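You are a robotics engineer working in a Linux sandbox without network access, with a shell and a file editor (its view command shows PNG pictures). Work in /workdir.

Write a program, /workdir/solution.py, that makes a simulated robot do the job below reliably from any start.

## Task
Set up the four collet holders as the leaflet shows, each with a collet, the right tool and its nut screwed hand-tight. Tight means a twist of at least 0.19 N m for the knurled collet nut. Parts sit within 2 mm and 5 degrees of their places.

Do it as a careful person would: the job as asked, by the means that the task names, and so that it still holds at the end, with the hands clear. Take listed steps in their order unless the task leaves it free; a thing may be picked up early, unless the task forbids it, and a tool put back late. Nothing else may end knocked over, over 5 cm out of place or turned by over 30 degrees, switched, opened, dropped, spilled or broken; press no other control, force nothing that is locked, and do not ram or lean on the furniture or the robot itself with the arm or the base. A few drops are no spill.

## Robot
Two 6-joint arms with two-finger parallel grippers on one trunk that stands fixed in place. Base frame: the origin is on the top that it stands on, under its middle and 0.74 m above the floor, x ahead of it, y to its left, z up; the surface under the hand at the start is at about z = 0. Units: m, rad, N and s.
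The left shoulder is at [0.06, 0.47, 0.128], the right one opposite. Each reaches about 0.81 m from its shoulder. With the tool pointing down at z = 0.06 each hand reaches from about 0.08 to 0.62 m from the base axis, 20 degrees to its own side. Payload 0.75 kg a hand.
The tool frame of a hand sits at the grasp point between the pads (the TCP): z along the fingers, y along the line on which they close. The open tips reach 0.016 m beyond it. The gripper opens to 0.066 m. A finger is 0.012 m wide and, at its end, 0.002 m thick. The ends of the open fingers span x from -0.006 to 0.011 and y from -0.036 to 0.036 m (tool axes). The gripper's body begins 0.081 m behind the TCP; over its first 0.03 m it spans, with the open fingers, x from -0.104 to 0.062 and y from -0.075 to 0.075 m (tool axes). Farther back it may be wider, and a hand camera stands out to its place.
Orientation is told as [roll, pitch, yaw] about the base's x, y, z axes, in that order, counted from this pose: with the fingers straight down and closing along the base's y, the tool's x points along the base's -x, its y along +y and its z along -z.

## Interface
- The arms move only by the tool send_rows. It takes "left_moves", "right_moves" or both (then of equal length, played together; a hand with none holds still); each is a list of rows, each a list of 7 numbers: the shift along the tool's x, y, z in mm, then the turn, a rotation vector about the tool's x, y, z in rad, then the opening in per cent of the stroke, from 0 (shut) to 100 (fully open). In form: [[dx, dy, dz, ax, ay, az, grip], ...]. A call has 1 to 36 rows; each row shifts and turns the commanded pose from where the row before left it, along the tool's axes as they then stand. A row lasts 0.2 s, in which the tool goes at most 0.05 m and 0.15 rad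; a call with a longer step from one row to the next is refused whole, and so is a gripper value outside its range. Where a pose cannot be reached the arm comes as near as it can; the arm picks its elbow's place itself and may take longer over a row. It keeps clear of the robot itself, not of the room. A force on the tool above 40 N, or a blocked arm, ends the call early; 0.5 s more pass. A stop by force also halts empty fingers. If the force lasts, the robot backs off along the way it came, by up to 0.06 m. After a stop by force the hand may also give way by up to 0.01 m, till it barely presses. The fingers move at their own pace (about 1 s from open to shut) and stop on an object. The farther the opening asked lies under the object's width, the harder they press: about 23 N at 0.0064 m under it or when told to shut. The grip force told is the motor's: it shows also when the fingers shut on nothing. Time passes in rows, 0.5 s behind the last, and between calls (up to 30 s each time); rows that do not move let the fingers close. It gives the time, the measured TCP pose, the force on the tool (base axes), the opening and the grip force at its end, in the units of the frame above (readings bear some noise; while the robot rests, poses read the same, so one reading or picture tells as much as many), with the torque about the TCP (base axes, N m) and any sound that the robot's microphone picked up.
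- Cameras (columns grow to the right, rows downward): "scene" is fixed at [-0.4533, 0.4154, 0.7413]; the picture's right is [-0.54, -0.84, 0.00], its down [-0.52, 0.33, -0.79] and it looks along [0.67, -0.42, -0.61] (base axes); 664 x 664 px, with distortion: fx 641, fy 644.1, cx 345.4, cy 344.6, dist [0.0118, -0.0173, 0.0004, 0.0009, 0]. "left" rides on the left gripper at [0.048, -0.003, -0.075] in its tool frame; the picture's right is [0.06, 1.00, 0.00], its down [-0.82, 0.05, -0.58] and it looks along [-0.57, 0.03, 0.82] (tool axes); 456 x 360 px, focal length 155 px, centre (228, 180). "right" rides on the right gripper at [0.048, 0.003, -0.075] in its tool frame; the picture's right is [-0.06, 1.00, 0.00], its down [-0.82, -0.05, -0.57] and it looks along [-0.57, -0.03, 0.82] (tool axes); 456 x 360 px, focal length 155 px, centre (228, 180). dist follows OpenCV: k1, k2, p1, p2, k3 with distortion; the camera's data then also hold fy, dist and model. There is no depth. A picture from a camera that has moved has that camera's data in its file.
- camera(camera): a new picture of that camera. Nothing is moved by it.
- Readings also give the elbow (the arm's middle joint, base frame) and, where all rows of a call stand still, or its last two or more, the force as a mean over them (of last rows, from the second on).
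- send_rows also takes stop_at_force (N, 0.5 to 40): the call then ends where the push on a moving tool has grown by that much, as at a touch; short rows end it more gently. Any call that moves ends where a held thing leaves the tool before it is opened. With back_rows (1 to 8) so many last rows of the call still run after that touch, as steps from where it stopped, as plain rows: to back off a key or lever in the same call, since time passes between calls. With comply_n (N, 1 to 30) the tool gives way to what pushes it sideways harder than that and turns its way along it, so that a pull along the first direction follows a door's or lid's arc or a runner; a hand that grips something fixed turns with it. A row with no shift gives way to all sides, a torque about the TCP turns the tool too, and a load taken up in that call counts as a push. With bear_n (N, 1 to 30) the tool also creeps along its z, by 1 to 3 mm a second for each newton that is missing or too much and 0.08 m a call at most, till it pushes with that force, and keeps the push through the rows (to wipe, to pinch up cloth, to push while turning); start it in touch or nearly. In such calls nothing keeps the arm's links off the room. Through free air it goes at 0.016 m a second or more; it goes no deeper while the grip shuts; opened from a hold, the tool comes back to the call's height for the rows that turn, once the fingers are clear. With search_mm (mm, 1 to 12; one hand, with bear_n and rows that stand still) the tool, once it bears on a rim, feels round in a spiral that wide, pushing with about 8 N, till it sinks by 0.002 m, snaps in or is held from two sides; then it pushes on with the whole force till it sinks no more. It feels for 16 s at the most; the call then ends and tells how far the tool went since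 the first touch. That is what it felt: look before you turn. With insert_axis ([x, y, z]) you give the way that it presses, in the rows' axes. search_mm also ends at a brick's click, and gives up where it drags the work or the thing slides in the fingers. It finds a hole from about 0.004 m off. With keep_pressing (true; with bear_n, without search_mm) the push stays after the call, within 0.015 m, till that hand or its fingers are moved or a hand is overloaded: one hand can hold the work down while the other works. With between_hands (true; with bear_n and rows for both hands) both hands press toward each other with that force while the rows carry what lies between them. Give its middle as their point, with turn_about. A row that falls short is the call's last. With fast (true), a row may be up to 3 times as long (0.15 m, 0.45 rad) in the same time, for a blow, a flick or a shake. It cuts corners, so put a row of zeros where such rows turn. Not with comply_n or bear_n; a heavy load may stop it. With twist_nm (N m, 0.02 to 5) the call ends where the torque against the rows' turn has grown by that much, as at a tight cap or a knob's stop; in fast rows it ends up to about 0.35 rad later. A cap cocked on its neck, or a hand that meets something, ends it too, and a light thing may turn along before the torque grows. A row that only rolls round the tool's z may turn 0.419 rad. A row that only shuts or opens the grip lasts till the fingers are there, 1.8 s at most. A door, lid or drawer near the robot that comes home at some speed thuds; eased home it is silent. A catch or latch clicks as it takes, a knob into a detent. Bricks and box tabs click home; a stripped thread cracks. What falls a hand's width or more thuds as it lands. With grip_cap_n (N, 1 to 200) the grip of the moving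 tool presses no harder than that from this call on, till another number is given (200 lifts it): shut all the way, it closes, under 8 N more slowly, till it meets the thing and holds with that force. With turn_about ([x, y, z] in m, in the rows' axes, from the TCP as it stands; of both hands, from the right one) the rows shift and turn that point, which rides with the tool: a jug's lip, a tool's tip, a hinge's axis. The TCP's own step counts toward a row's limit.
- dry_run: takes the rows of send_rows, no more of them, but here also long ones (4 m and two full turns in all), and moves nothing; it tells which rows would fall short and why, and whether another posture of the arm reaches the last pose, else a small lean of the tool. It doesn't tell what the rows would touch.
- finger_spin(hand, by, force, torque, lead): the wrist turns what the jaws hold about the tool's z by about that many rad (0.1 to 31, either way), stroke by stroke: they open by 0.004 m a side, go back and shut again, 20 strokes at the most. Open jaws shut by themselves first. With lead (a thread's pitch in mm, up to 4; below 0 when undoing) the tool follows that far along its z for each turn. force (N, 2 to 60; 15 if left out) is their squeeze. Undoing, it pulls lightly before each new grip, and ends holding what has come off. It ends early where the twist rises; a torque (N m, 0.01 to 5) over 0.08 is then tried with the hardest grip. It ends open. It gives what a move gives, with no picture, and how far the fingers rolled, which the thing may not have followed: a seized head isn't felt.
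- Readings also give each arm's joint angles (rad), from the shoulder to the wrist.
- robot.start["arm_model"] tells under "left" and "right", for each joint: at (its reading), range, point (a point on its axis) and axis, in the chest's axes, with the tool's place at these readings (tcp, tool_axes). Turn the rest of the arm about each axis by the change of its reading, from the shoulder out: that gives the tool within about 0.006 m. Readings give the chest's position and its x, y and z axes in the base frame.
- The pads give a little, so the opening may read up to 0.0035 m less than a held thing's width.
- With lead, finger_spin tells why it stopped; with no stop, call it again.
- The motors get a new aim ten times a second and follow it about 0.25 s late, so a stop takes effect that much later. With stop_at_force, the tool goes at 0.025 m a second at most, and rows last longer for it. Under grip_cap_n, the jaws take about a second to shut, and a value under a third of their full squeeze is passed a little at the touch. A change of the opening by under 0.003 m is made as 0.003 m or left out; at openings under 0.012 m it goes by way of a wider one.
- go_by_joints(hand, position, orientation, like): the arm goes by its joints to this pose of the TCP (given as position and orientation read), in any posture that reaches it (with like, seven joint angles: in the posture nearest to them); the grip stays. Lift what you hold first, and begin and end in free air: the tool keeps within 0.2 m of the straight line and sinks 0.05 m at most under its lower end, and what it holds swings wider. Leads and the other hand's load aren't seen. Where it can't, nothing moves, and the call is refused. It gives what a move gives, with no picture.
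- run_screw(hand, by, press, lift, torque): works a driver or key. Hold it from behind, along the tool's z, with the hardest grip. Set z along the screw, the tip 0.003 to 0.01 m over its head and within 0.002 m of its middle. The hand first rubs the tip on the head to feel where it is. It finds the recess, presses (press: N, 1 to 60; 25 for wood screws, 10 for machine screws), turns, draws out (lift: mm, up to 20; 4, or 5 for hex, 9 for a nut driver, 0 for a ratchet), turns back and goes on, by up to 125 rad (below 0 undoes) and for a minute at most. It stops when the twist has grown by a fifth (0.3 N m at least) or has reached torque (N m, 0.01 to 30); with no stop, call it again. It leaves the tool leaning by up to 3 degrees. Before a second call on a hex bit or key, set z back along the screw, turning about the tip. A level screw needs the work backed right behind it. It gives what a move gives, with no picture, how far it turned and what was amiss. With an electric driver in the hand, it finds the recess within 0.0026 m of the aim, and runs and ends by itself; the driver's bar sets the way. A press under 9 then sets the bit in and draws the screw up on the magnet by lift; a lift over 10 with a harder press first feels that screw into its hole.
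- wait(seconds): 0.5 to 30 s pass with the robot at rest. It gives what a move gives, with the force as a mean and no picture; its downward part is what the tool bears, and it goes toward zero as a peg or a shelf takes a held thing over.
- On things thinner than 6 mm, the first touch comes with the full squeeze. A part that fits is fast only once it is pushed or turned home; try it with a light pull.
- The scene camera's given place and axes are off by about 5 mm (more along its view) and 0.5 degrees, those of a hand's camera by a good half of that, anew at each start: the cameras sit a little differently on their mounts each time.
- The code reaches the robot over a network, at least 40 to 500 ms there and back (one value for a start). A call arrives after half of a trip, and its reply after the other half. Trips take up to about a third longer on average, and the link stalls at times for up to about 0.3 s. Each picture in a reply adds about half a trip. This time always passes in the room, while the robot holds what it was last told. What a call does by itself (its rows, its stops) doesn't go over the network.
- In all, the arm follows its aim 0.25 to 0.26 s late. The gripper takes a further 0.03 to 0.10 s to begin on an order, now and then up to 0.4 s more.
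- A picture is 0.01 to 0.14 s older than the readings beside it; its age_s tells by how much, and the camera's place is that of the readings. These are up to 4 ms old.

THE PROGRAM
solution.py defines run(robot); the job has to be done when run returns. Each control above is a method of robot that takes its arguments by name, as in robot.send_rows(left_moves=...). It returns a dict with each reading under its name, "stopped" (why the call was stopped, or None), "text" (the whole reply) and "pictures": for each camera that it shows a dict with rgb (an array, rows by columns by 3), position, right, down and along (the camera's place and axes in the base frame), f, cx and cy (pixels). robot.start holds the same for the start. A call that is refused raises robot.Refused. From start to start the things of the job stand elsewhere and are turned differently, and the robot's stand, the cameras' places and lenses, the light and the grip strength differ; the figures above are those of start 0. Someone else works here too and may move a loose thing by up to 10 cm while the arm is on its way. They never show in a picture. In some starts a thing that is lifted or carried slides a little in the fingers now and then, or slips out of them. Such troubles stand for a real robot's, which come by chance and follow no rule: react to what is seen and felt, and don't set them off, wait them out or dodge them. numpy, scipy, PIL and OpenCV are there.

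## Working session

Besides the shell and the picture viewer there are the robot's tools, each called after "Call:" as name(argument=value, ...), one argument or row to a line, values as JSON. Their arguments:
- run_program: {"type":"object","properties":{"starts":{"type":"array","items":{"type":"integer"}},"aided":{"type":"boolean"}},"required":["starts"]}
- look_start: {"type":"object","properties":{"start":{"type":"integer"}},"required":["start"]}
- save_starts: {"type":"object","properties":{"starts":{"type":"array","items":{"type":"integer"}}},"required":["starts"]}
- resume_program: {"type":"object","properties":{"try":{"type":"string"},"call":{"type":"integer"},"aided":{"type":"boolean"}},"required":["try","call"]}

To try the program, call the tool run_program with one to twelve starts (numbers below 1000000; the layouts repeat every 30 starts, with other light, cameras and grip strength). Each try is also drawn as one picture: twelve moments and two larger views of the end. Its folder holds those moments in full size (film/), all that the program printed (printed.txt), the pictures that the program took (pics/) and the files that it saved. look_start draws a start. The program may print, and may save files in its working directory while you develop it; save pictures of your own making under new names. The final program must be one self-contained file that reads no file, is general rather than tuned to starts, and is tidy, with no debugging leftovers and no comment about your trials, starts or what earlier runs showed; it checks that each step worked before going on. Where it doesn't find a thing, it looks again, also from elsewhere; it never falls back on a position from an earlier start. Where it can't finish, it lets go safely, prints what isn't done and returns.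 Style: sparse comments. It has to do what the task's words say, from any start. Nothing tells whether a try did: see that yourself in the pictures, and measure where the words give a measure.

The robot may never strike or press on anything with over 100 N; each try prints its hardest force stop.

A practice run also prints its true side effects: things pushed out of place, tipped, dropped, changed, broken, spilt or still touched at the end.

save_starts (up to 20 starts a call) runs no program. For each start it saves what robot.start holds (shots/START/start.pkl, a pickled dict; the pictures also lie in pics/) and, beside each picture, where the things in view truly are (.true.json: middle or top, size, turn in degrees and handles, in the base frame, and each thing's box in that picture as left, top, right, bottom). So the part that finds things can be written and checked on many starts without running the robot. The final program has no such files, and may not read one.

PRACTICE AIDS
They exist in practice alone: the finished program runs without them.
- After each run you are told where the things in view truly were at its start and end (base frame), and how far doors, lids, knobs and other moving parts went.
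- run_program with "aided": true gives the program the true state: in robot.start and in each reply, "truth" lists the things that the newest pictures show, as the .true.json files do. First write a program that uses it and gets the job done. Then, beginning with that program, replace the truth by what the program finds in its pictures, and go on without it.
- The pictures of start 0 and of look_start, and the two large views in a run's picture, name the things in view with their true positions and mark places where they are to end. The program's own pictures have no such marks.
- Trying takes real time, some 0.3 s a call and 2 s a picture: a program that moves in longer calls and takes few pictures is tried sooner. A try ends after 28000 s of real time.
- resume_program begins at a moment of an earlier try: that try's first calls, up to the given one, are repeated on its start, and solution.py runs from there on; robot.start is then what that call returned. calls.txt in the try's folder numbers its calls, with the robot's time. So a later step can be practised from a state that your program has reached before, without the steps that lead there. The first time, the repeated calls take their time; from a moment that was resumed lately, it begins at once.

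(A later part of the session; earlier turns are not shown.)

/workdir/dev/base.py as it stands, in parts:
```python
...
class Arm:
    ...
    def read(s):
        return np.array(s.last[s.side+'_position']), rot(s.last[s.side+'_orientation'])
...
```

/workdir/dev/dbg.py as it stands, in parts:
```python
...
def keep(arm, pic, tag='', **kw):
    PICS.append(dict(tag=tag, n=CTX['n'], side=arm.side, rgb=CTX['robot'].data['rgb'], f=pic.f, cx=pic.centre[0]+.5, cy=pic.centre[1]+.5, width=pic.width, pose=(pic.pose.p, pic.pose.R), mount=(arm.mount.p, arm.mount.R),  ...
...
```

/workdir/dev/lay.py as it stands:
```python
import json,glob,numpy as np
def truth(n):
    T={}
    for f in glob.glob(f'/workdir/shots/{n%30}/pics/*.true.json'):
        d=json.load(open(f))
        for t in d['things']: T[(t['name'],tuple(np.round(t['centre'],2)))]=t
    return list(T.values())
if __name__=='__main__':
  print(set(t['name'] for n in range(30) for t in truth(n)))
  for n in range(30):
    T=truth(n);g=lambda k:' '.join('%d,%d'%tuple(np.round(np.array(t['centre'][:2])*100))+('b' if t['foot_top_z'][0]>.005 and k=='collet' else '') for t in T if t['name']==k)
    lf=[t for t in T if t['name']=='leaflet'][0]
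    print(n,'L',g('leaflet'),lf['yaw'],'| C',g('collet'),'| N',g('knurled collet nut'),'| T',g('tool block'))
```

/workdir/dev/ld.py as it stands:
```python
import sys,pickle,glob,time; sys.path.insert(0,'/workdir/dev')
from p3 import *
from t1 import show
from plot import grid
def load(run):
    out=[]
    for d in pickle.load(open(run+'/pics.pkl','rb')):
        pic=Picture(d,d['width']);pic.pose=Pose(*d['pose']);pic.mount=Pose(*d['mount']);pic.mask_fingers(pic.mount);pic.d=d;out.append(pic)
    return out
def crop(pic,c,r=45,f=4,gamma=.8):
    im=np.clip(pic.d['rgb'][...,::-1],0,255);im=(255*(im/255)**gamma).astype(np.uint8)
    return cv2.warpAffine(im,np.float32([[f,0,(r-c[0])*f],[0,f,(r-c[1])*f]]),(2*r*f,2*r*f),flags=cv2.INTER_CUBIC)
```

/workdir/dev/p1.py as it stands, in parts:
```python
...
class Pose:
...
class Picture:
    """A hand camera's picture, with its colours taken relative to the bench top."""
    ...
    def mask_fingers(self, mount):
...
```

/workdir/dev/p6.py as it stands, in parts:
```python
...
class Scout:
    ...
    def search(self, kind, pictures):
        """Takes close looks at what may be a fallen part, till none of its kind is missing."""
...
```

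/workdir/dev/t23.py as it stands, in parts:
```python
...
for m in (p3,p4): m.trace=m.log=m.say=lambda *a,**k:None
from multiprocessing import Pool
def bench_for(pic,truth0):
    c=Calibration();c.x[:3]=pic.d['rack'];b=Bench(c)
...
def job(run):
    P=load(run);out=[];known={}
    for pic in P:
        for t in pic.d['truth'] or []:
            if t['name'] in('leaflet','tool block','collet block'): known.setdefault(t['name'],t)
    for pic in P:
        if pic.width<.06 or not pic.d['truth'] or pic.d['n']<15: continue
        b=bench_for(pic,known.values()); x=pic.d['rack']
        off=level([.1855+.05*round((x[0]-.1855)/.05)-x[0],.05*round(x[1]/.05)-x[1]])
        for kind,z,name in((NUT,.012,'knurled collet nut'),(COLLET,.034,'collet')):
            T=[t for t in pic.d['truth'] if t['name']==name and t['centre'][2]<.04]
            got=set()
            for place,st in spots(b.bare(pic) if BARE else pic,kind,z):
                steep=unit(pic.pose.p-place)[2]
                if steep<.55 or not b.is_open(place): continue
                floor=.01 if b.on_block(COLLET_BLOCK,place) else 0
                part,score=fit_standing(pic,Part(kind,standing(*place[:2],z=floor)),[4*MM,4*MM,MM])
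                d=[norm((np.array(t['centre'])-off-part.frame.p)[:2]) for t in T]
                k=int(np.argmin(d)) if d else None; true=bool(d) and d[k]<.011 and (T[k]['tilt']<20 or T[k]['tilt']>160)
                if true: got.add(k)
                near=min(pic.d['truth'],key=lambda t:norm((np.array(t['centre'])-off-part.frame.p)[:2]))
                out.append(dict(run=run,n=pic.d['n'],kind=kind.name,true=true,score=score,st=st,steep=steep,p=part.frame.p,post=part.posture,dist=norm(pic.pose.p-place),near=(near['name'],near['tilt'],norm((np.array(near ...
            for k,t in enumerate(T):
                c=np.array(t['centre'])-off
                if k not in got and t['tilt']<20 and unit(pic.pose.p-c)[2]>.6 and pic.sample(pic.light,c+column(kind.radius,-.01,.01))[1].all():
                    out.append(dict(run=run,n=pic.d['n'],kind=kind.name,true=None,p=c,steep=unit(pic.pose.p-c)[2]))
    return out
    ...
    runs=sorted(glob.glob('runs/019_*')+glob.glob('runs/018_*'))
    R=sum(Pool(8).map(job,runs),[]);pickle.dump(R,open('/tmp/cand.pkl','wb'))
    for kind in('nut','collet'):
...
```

```bash
cd /workdir && cat >> dev/ld.py <<'E'
def each(run,keep=lambda d:True):
    for d in pickle.load(open(run+'/pics.pkl','rb')):
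        if keep(d):
            pic=Picture(d,d['width']);pic.pose=Pose(*d['pose']);pic.mount=Pose(*d['mount']);pic.mask_fingers(pic.mount);pic.d=d;yield pic
E
python3 - <<'E'
s=open('dev/t23.py').read()
s=s.replace("""    P=load(run);out=[];known={}
    for pic in P:
        for t in pic.d['truth'] or []:""","""    out=[];known={}
    for d in pickle.load(open(run+'/pics.pkl','rb')):
        for t in d['truth'] or []:""").replace("for pic in P:\n        if pic.width","for pic in each(run,lambda d:d['width']>.06):\n        if pic.width").replace("Pool(8).map(job,runs)","map(job,runs)").replace("from multiprocessing import Pool\n","")
open('dev/t23.py','w').write(s)
E
export OMP_NUM_THREADS=1 OPENBLAS_NUM_THREADS=1; time timeout 500 python3 dev/t23.py
```

```text
nut True 674 [  0   0   2   2  28  76 144 207 199  16]
nut False 16 [0 0 4 5 4 3 0 0 0 0]
 missed 256
collet True 317 [  0   0   0   0   1   4  36 117 142  17]
collet False 273 [  2  13  32 128  78  18   1   1   0   0]
 missed 108
real	4m32.350s
user	4m25.252s
sys	0m7.928s
```

```bash
cd /workdir && python3 - <<'E'
import pickle,numpy as np,collections
np.set_printoptions(suppress=True,precision=3,linewidth=200)
R=pickle.load(open('/tmp/cand.pkl','rb'))
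for r in R:
    if r['true'] is False and (r['score']>.5 or r['kind']=='nut' and r['score']>.4): print(r['run'][5:],r['n'],r['kind'],'%.2f st %.2f steep %.2f'%(r['score'],r['st'],r['steep']),r['p'][:2],r['post'],r['near'][0],r['near'][1],'%.0f'%(r['near'][2]*1000))
G=collections.defaultdict(list)
for r in R:
    if r['true'] is not False and r['n']<60: G[r['run'][5:],r['kind'],tuple(np.round(r['p'][:2]/.04).astype(int))].append(r.get('score',0))
for k,v in G.items():
    if max(v)<.66 and len(v)>1: print(k[:2],np.array(k[2])*.04,np.round(v,2))
E
```

```text
018_start14 200 collet 0.69 st 0.85 steep 0.87 [0.225 0.104] 0 collet 82 8
018_start15 201 collet 0.51 st 0.63 steep 0.95 [0.254 0.139] 0 collet 82 10
018_start15 222 collet 0.74 st 0.84 steep 0.81 [0.192 0.143] 0 collet 82 8
018_start17 207 collet 0.57 st 0.86 steep 0.84 [0.162 0.115] 0 collet 82 5
018_start20 223 nut 0.46 st 0.64 steep 0.88 [ 0.188 -0.138] 0 knurled collet nut 90 6
018_start24 17 collet 0.50 st 0.90 steep 0.84 [0.391 0.195] 0 collet 82 11
018_start24 176 nut 0.46 st 0.81 steep 0.98 [0.174 0.052] 0 knurled collet nut 90 2
018_start24 179 nut 0.52 st 0.48 steep 0.86 [0.174 0.048] 0 knurled collet nut 90 6
018_start24 192 nut 0.53 st 0.68 steep 0.80 [0.175 0.048] 0 knurled collet nut 90 6
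018_start24 200 nut 0.57 st 0.66 steep 0.91 [0.171 0.056] 0 knurled collet nut 90 3
018_start24 224 nut 0.44 st 0.82 steep 0.93 [0.17  0.056] 0 knurled collet nut 90 4
018_start24 252 nut 0.40 st 0.70 steep 1.00 [0.175 0.052] 0 knurled collet nut 90 3
019_start11 614 collet 0.54 st 0.93 steep 0.76 [ 0.172 -0.169] 0 knurled collet nut 0 7
019_start16 559 collet 0.57 st 0.69 steep 0.72 [ 0.191 -0.054] 0 knurled collet nut 0 12
019_start16 707 collet 0.50 st 0.69 steep 0.71 [ 0.194 -0.053] 0 knurled collet nut 0 13
019_start16 710 collet 0.53 st 0.64 steep 0.73 [0.194 0.136] 0 knurled collet nut 0 11
019_start24 17 collet 0.59 st 0.89 steep 0.85 [0.39  0.194] 0 collet 82 11
019_start24 335 collet 0.60 st 0.88 steep 0.86 [0.385 0.187] 0 collet 82 7
019_start24 428 collet 0.51 st 0.90 steep 0.85 [0.388 0.185] 0 collet 82 4
019_start28 327 collet 0.58 st 0.55 steep 0.77 [0.225 0.164] 0 knurled collet nut 0 8
019_start28 332 collet 0.53 st 0.58 steep 0.67 [ 0.474 -0.31 ] 0 spot drill 0 37
019_start28 335 collet 0.50 st 0.70 steep 0.80 [0.223 0.15 ] 0 knurled collet nut 0 6
019_start28 356 collet 0.58 st 0.70 steep 0.72 [0.222 0.145] 0 knurled collet nut 0 11
019_start28 359 collet 0.51 st 0.46 steep 0.87 [ 0.235 -0.199] 0 reamer 90 43
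019_start5 832 collet 0.51 st 0.50 steep 0.80 [ 0.288 -0.193] 0 collet 0 77
019_start5 857 collet 0.50 st 0.72 steep 0.72 [ 0.304 -0.193] 0 collet 0 80
019_start5 877 collet 0.51 st 0.48 steep 0.80 [ 0.288 -0.193] 0 collet 0 77
('018_start10', 'collet') [0.32 0.08] [0.38 0.38]
('018_start10', 'collet') [ 0.16 -0.04] [0.41 0.55 0.29 0.35 0.43]
('018_start10', 'collet') [ 0.2  -0.16] [0.54 0.35 0.36 0.53]
('018_start10', 'collet') [0.24 0.04] [0.4  0.52 0.24 0.46 0.2  0.53]
('018_start10', 'collet') [ 0.24 -0.24] [0.39 0.29 0.33 0.35 0.27]
('018_start10', 'collet') [ 0.32 -0.28] [0.36 0.44]
('018_start12', 'collet') [0.16 0.  ] [0.38 0.48 0.32 0.28 0.37 0.37]
('018_start12', 'collet') [ 0.16 -0.08] [0.44 0.56 0.26 0.35 0.28]
('018_start12', 'collet') [ 0.16 -0.2 ] [0.53 0.27 0.35 0.36 0.21 0.34]
('018_start12', 'collet') [ 0.28 -0.24] [0.33 0.34]
('018_start14', 'collet') [0.32 0.08] [0.34 0.35]
('018_start14', 'collet') [ 0.24 -0.04] [0.4  0.56 0.42 0.35 0.35 0.39]
('018_start14', 'collet') [0.24 0.04] [0.39 0.49 0.41 0.48 0.39 0.65]
('018_start14', 'collet') [ 0.16 -0.28] [0.34 0.37]
('018_start14', 'collet') [ 0.44 -0.36] [0.54 0.48]
('018_start15', 'nut') [0.32 0.08] [0.29 0.32]
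('018_start15', 'collet') [0.2 0. ] [0.41 0.34 0.31 0.33]
('018_start15', 'nut') [ 0.2 -0.2] [0 0]
('018_start15', 'collet') [ 0.24 -0.2 ] [0.4  0.36]
('018_start15', 'collet') [ 0.24 -0.08] [0.4  0.24 0.36 0.26]
('018_start15', 'collet') [ 0.24 -0.16] [0.28 0.48]
('018_start17', 'nut') [0.28 0.12] [0.18 0.29]
('018_start17', 'collet') [0.12 0.04] [0.36 0.43 0.53]
('018_start17', 'collet') [ 0.16 -0.08] [0.44 0.29 0.42]
('018_start17', 'collet') [0.2 0. ] [0.39 0.53 0.32]
('018_start17', 'nut') [ 0.44 -0.32] [0.28 0.41]
('018_start17', 'collet') [ 0.12 -0.2 ] [0.41 0.36]
('018_start17', 'collet') [0.16 0.  ] [0.64 0.4  0.44]
('018_start17', 'collet') [ 0.28 -0.24] [0.4  0.36]
('018_start18', 'nut') [ 0.16 -0.2 ] [0.26 0.24]
('018_start18', 'nut') [0.28 0.12] [0.27 0.35]
('018_start18', 'collet') [ 0.16 -0.08] [0.41 0.32 0.2  0.34]
('018_start18', 'collet') [0.2 0. ] [0.39 0.5  0.42 0.31 0.43 0.34 0.34]
('018_start18', 'collet') [0.2  0.08] [0.34 0.37 0.3 ]
('018_start18', 'collet') [ 0.2  -0.04] [0.44 0.53]
('018_start20', 'collet') [0.32 0.08] [0.31 0.32]
('018_start20', 'collet') [ 0.2  -0.04] [0.44 0.56 0.35]
('018_start20', 'collet') [0.2 0. ] [0.38 0.3  0.35 0.57]
('018_start20', 'nut') [0.2  0.04] [0.47 0.63]
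('018_start20', 'collet') [ 0.16 -0.08] [0.33 0.36]
('018_start20', 'collet') [ 0.24 -0.12] [0.37 0.31 0.46 0.33 0.19 0.29 0.33 0.49]
('018_start20', 'collet') [0.24 0.28] [0 0]
('018_start20', 'collet') [ 0.16 -0.16] [0.4  0.59 0.34]
('018_start20', 'collet') [ 0.32 -0.28] [0.44 0.37]
('018_start24', 'collet') [ 0.12 -0.04] [0.39 0.55 0.34]
('018_start24', 'collet') [0.12 0.04] [0.33 0.3  0.38 0.59]
('018_start24', 'collet') [0.2  0.08] [0.35 0.48 0.25 0.39 0.31]
('018_start24', 'collet') [0.4 0.2] [0.4  0.47]
('018_start24', 'collet') [ 0.12 -0.2 ] [0.42 0.37]
('018_start24', 'collet') [0.4  0.16] [0.5  0.49]
('019_start11', 'collet') [0.32 0.12] [0.38 0.4 ]
('019_start11', 'collet') [ 0.16 -0.04] [0.42 0.53 0.35 0.35 0.36]
('019_start11', 'collet') [ 0.16 -0.16] [0.48 0.42 0.37 0.56 0.4 ]
('019_start11', 'collet') [0.24 0.  ] [0.41 0.48 0.3  0.29]
('019_start11', 'collet') [ 0.24 -0.08] [0.36 0.3  0.42 0.31 0.17]
('019_start11', 'collet') [ 0.32 -0.24] [0.35 0.34 0.42]
('019_start16', 'collet') [0.16 0.04] [0.34 0.48 0.28 0.29]
('019_start16', 'collet') [ 0.2  -0.04] [0.42 0.51]
('019_start16', 'collet') [0.24 0.08] [0.33 0.22 0.32 0.15]
('019_start16', 'nut') [ 0.2  -0.04] [0.65 0.  ]
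('019_start16', 'collet') [0.2  0.12] [0.4  0.34 0.2 ]
('019_start16', 'collet') [0.24 0.12] [0.44 0.54 0.17]
('019_start16', 'collet') [0.32 0.24] [0.35 0.43]
('019_start16', 'nut') [0.24 0.08] [0.59 0.   0.48 0.  ]
('019_start16', 'collet') [ 0.2  -0.08] [0.35 0.34 0.16 0.3 ]
('019_start16', 'collet') [ 0.32 -0.12] [0.31 0.31 0.34]
('019_start18', 'nut') [ 0.16 -0.2 ] [0.31 0.24]
('019_start18', 'nut') [0.28 0.12] [0.27 0.36]
('019_start18', 'collet') [0.2 0. ] [0.38 0.48 0.34 0.28 0.37 0.36]
('019_start18', 'collet') [0.2  0.08] [0.35 0.41 0.31]
('019_start18', 'nut') [ 0.12 -0.08] [0.  0.6]
('019_start18', 'nut') [0.2  0.08] [0.   0.66 0.  ]
('019_start18', 'collet') [ 0.16 -0.08] [0.33 0.25]
('019_start18', 'collet') [ 0.2  -0.04] [0.41 0.39 0.51]
('019_start19', 'collet') [0.12 0.04] [0.34 0.41 0.56]
('019_start19', 'collet') [ 0.12 -0.04] [0.41 0.62]
('019_start19', 'collet') [0.2  0.12] [0.33 0.43 0.63 0.36 0.53]
('019_start19', 'nut') [0.32 0.24] [0.14 0.25]
('019_start19', 'nut') [ 0.32 -0.28] [0.23 0.13 0.14 0.11 0.12 0.14 0.16 0.09]
('019_start19', 'nut') [ 0.32 -0.32] [0.1  0.11 0.08 0.1 ]
('019_start19', 'collet') [ 0.04 -0.12] [0.43 0.38 0.47]
('019_start19', 'collet') [ 0.28 -0.2 ] [0.31 0.33]
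('019_start2', 'collet') [ 0.12 -0.04] [0.43 0.56 0.44 0.36 0.4 ]
('019_start2', 'collet') [0.16 0.04] [0.36 0.49 0.29 0.39 0.65]
('019_start2', 'collet') [0.2  0.12] [0.4  0.39]
('019_start2', 'collet') [0.28 0.24] [0.33 0.43]
('019_start2', 'collet') [ 0.28 -0.12] [0.4 0.4]
('019_start24', 'collet') [ 0.12 -0.04] [0.39 0.57 0.35]
('019_start24', 'collet') [0.2  0.08] [0.32 0.46 0.28 0.37 0.33]
('019_start24', 'collet') [0.4 0.2] [0.33 0.53]
('019_start24', 'collet') [0.36 0.16] [0.45 0.43]
('019_start24', 'collet') [0.12 0.04] [0.3  0.29 0.2 ]
('019_start24', 'collet') [ 0.16 -0.2 ] [0.41 0.37 0.35]
('019_start28', 'collet') [0.24 0.08] [0.34 0.4  0.36 0.39 0.3 ]
('019_start28', 'collet') [ 0.24 -0.08] [0.43 0.29 0.33 0.23]
('019_start28', 'collet') [0.24 0.16] [0.38 0.56 0.52 0.48]
('019_start28', 'collet') [ 0.24 -0.12] [0.38 0.3  0.36]
('019_start28', 'collet') [ 0.12 -0.08] [0.47 0.32]
('019_start28', 'collet') [ 0.32 -0.2 ] [0.36 0.42]
('019_start29', 'collet') [ 0.16 -0.16] [0.54 0.39 0.37]
('019_start29', 'collet') [0.2 0. ] [0.4  0.49 0.27 0.56 0.37 0.46]
('019_start29', 'collet') [0.24 0.2 ] [0.36 0.59]
('019_start29', 'collet') [0.16 0.04] [0.28 0.36 0.44 0.42]
('019_start29', 'collet') [ 0.4  -0.24] [0.53 0.41]
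('019_start29', 'collet') [ 0.4 -0.2] [0.45 0.38 0.41]
('019_start3', 'collet') [ 0.16 -0.2 ] [0.51 0.3  0.26 0.38 0.35 0.42 0.45]
('019_start3', 'collet') [ 0.16 -0.04] [0.41 0.56 0.33 0.55 0.38]
('019_start3', 'collet') [0.16 0.12] [0.42 0.57]
('019_start3', 'collet') [ 0.12 -0.12] [0.29 0.43 0.54]
('019_start5', 'collet') [0.16 0.04] [0.36 0.49 0.26 0.36 0.23]
('019_start5', 'collet') [ 0.2  -0.08] [0.45 0.26 0.24 0.19 0.36 0.17]
('019_start5', 'collet') [0.28 0.2 ] [0.34 0.65]
('019_start5', 'collet') [0.16 0.  ] [0.29 0.57]
('019_start5', 'collet') [0.16 0.16] [0.26 0.51]
('019_start5', 'collet') [ 0.08 -0.08] [0.47 0.37 0.31]
('019_start5', 'collet') [ 0.28 -0.2 ] [0.35 0.27]
('019_start6', 'nut') [0.   0.12] [0.   0.35 0.  ]
('019_start6', 'nut') [0.12 0.04] [0 0 0 0 0]
('019_start6', 'collet') [0.   0.08] [0.4  0.46]
('019_start6', 'collet') [0.12 0.04] [0.33 0.47 0.44]
('019_start6', 'collet') [ 0.04 -0.2 ] [0.34 0.36 0.4  0.31]
('019_start6', 'nut') [ 0.28 -0.32] [0.2  0.21 0.34 0.26]
('019_start6', 'collet') [ 0.2  -0.16] [0.36 0.35]
('019_start6', 'collet') [ 0.04 -0.12] [0.33 0.46 0.41]
('019_start8', 'collet') [ 0.2  -0.12] [0.45 0.37]
('019_start8', 'collet') [0.2  0.08] [0.34 0.24 0.35]
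('019_start8', 'collet') [0.2 0. ] [0.36 0.55 0.29 0.35 0.41]
('019_start8', 'collet') [ 0.36 -0.2 ] [0.6  0.35 0.36 0.39 0.33 0.23]
('019_start8', 'collet') [ 0.2  -0.16] [0.39 0.37 0.53 0.36]
('019_start8', 'collet') [ 0.32 -0.16] [0.31 0.38]
('019_start8', 'nut') [0.2  0.12] [0.64 0.  ]
```

```bash
cd /workdir && cat dev/ed.py; grep -hE "^ERR (nut|collet)" runs/019_*/log.txt | python3 -c "
import sys,re,numpy as np
R={}
for l in sys.stdin:
    v=[float(x) for x in re.search(r'\[(.*?)\]',l).group(1).split()]; R.setdefault(l.split()[1],[]).append((np.hypot(*v),float(l.split()[-1])))
for k,v in R.items(): v=np.array(v); print(k,len(v),np.sort(v[:,0])[-5:].round(1),np.sort(v[:,1])[[0,1,-3,-2,-1]])"; python3 dev/an10.py 019 collet | python3 -c "
import sys,re,numpy as np
S=np.array([[float(x) for x in re.findall(r'(\d\.\d\d)\[',l)][:3] for l in sys.stdin]);print(np.sort(S,0)[:4])"; grep -h SEATFIT runs/019_*/log.txt | awk '{print $2,$NF}' | sort -k1,1 -k2,2n | awk '{c[$1]++; if(c[$1]<=6) printf "%s %s; ",$1,$2}'; cat dev/mock.py
```

```text
def sub(f,*pairs):
    s=open('/workdir/dev/'+f).read()
    for a,b in zip(pairs[::2],pairs[1::2]):
        assert a in s,(f,a)
        s=s.replace(a,b)
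    open('/workdir/dev/'+f,'w').write(s)
collet 47 [1.5 1.5 1.6 1.8 2.4] [56.2 56.9 62.  62.3 67.5]
nut 45 [1.1 1.2 1.2 1.2 1.8] [71.2 71.5 74.5 74.8 77.1]
[[0.58 0.56 0.52]
 [0.61 0.58 0.55]
 [0.62 0.59 0.56]
 [0.66 0.62 0.59]]
collet 0.59; collet 0.67; collet 0.72; collet 0.74; collet 0.75; collet 0.76; nut 0.36; nut 0.37; nut 0.37; nut 0.38; nut 0.38; nut 0.38; import sys,pickle,time;sys.path.insert(0,'/workdir/dev')
import builtins
VERB=[0]
builtins.log=lambda *a:print(*a) if VERB[0] else None
builtins.say=builtins.trace=builtins.keep=lambda *a,**k:None
from p7 import *
from lay import truth
np.set_printoptions(suppress=True,precision=0,linewidth=220)
NAMES={'collet':COLLET,'knurled collet nut':NUT,**{k.name.split(' ',1)[1]:k for k in TOOLS}}
class Robot:
    class Refused(Exception):pass
    def __init__(s,n): s.start=pickle.load(open(f'/workdir/shots/{n}/start.pkl','rb'));s.n=0
    def dry_run(s,**k): s.n+=1;return "every row is in reach"
def play(self,commands):
    self.rows([a for a,_ in commands])
    self.aim,self.slack=commands[-1];self.q=self.aim-self.slack
Arm.play=play;Arm.look=lambda s:None
def make(n):
    r=Robot(n);job=Job(r);b=job.bench;T=truth(n);job.robot=r
    b.calibration.x[:3]=RACKS[n%30]
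    for t in T:
        c=np.array(t['centre'])
        if t['name']=='leaflet':
            f=standing(*c[:2],(t['yaw']%180-90)*DEG);b.leaflet=f@standing(-.0965,0)
        elif 'block' in t['name']: b.blocks[TOOL_BLOCK if 'tool' in t['name'] else COLLET_BLOCK]=standing(*c[:2],t['yaw']*DEG)
        elif t['name'] in NAMES:
            b.parts.append(Part(NAMES[t['name']],standing(*c[:2],z=t['foot_top_z'][0])) if t['tilt']<10 else Part(COLLET,standing(*c[:2],1.),LYING))
    return job
def do(job,kind,index):
    b,P=job.bench,job.planner;out=''
    for _ in range(4):
        p=P.plan(kind,index);arm=p.arm;arm.opening=opening_for(kind)
        g=[1000*hand_gap(h,opening_for(kind),b.points(p.part)) for h in(p.take,p.put)]
        P.travel(arm,arm.above(p.take,headway(p.part,p.take)+.035),p.part);arm.move(p.take);b.parts.remove(p.part)
        arm.part,arm.gripped,arm.opening,arm.width=p.part,p.held,0,2*kind.radius;arm.rise(.045)
        out+='%s%.0f%s'%(arm.side[0],np.arctan2(-p.held.R[0,2],-p.held.R[2,2])/DEG,'' if min(g)>12 else '(%.0f,%.0f)'%tuple(g))
        P.travel(arm,arm.above(p.put,.06 if p.stop is not None else b.rim(index)+.026-kind.seat));arm.move(p.put);arm.part=None;arm.opening=opening_for(kind);arm.rise(.02)
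        if p.stop is None: b.loads[index].append(kind);return out
        pose=p.put@p.held;b.parts.append(Part(kind,standing(*pose.out(kind.height/2*UP)[:2],bearing(pose.R[:,2])),p.stop));out+='>'
    raise Trouble('loop '+out)
STEPS=[(COLLET,i) for i in(3,2,1,0)]+[(TOOLS[i],i) for i in(3,2,0,1)]+[(NUT,i) for i in range(4)]
RACKS=pickle.load(open('/tmp/racks.pkl','rb'))
if __name__=='__main__':
  for n in eval(sys.argv[1]):
    job=make(n);t0=time.time();o=[]
    for kind,i in STEPS:
        try: o.append(do(job,kind,i))
        except Trouble as t: o.append('!'+str(t));job.arms[0].part=job.arms[1].part=None
    print(n,' '.join(o),'%.0fs %d'%(time.time()-t0,job.robot.n),flush=True)
```

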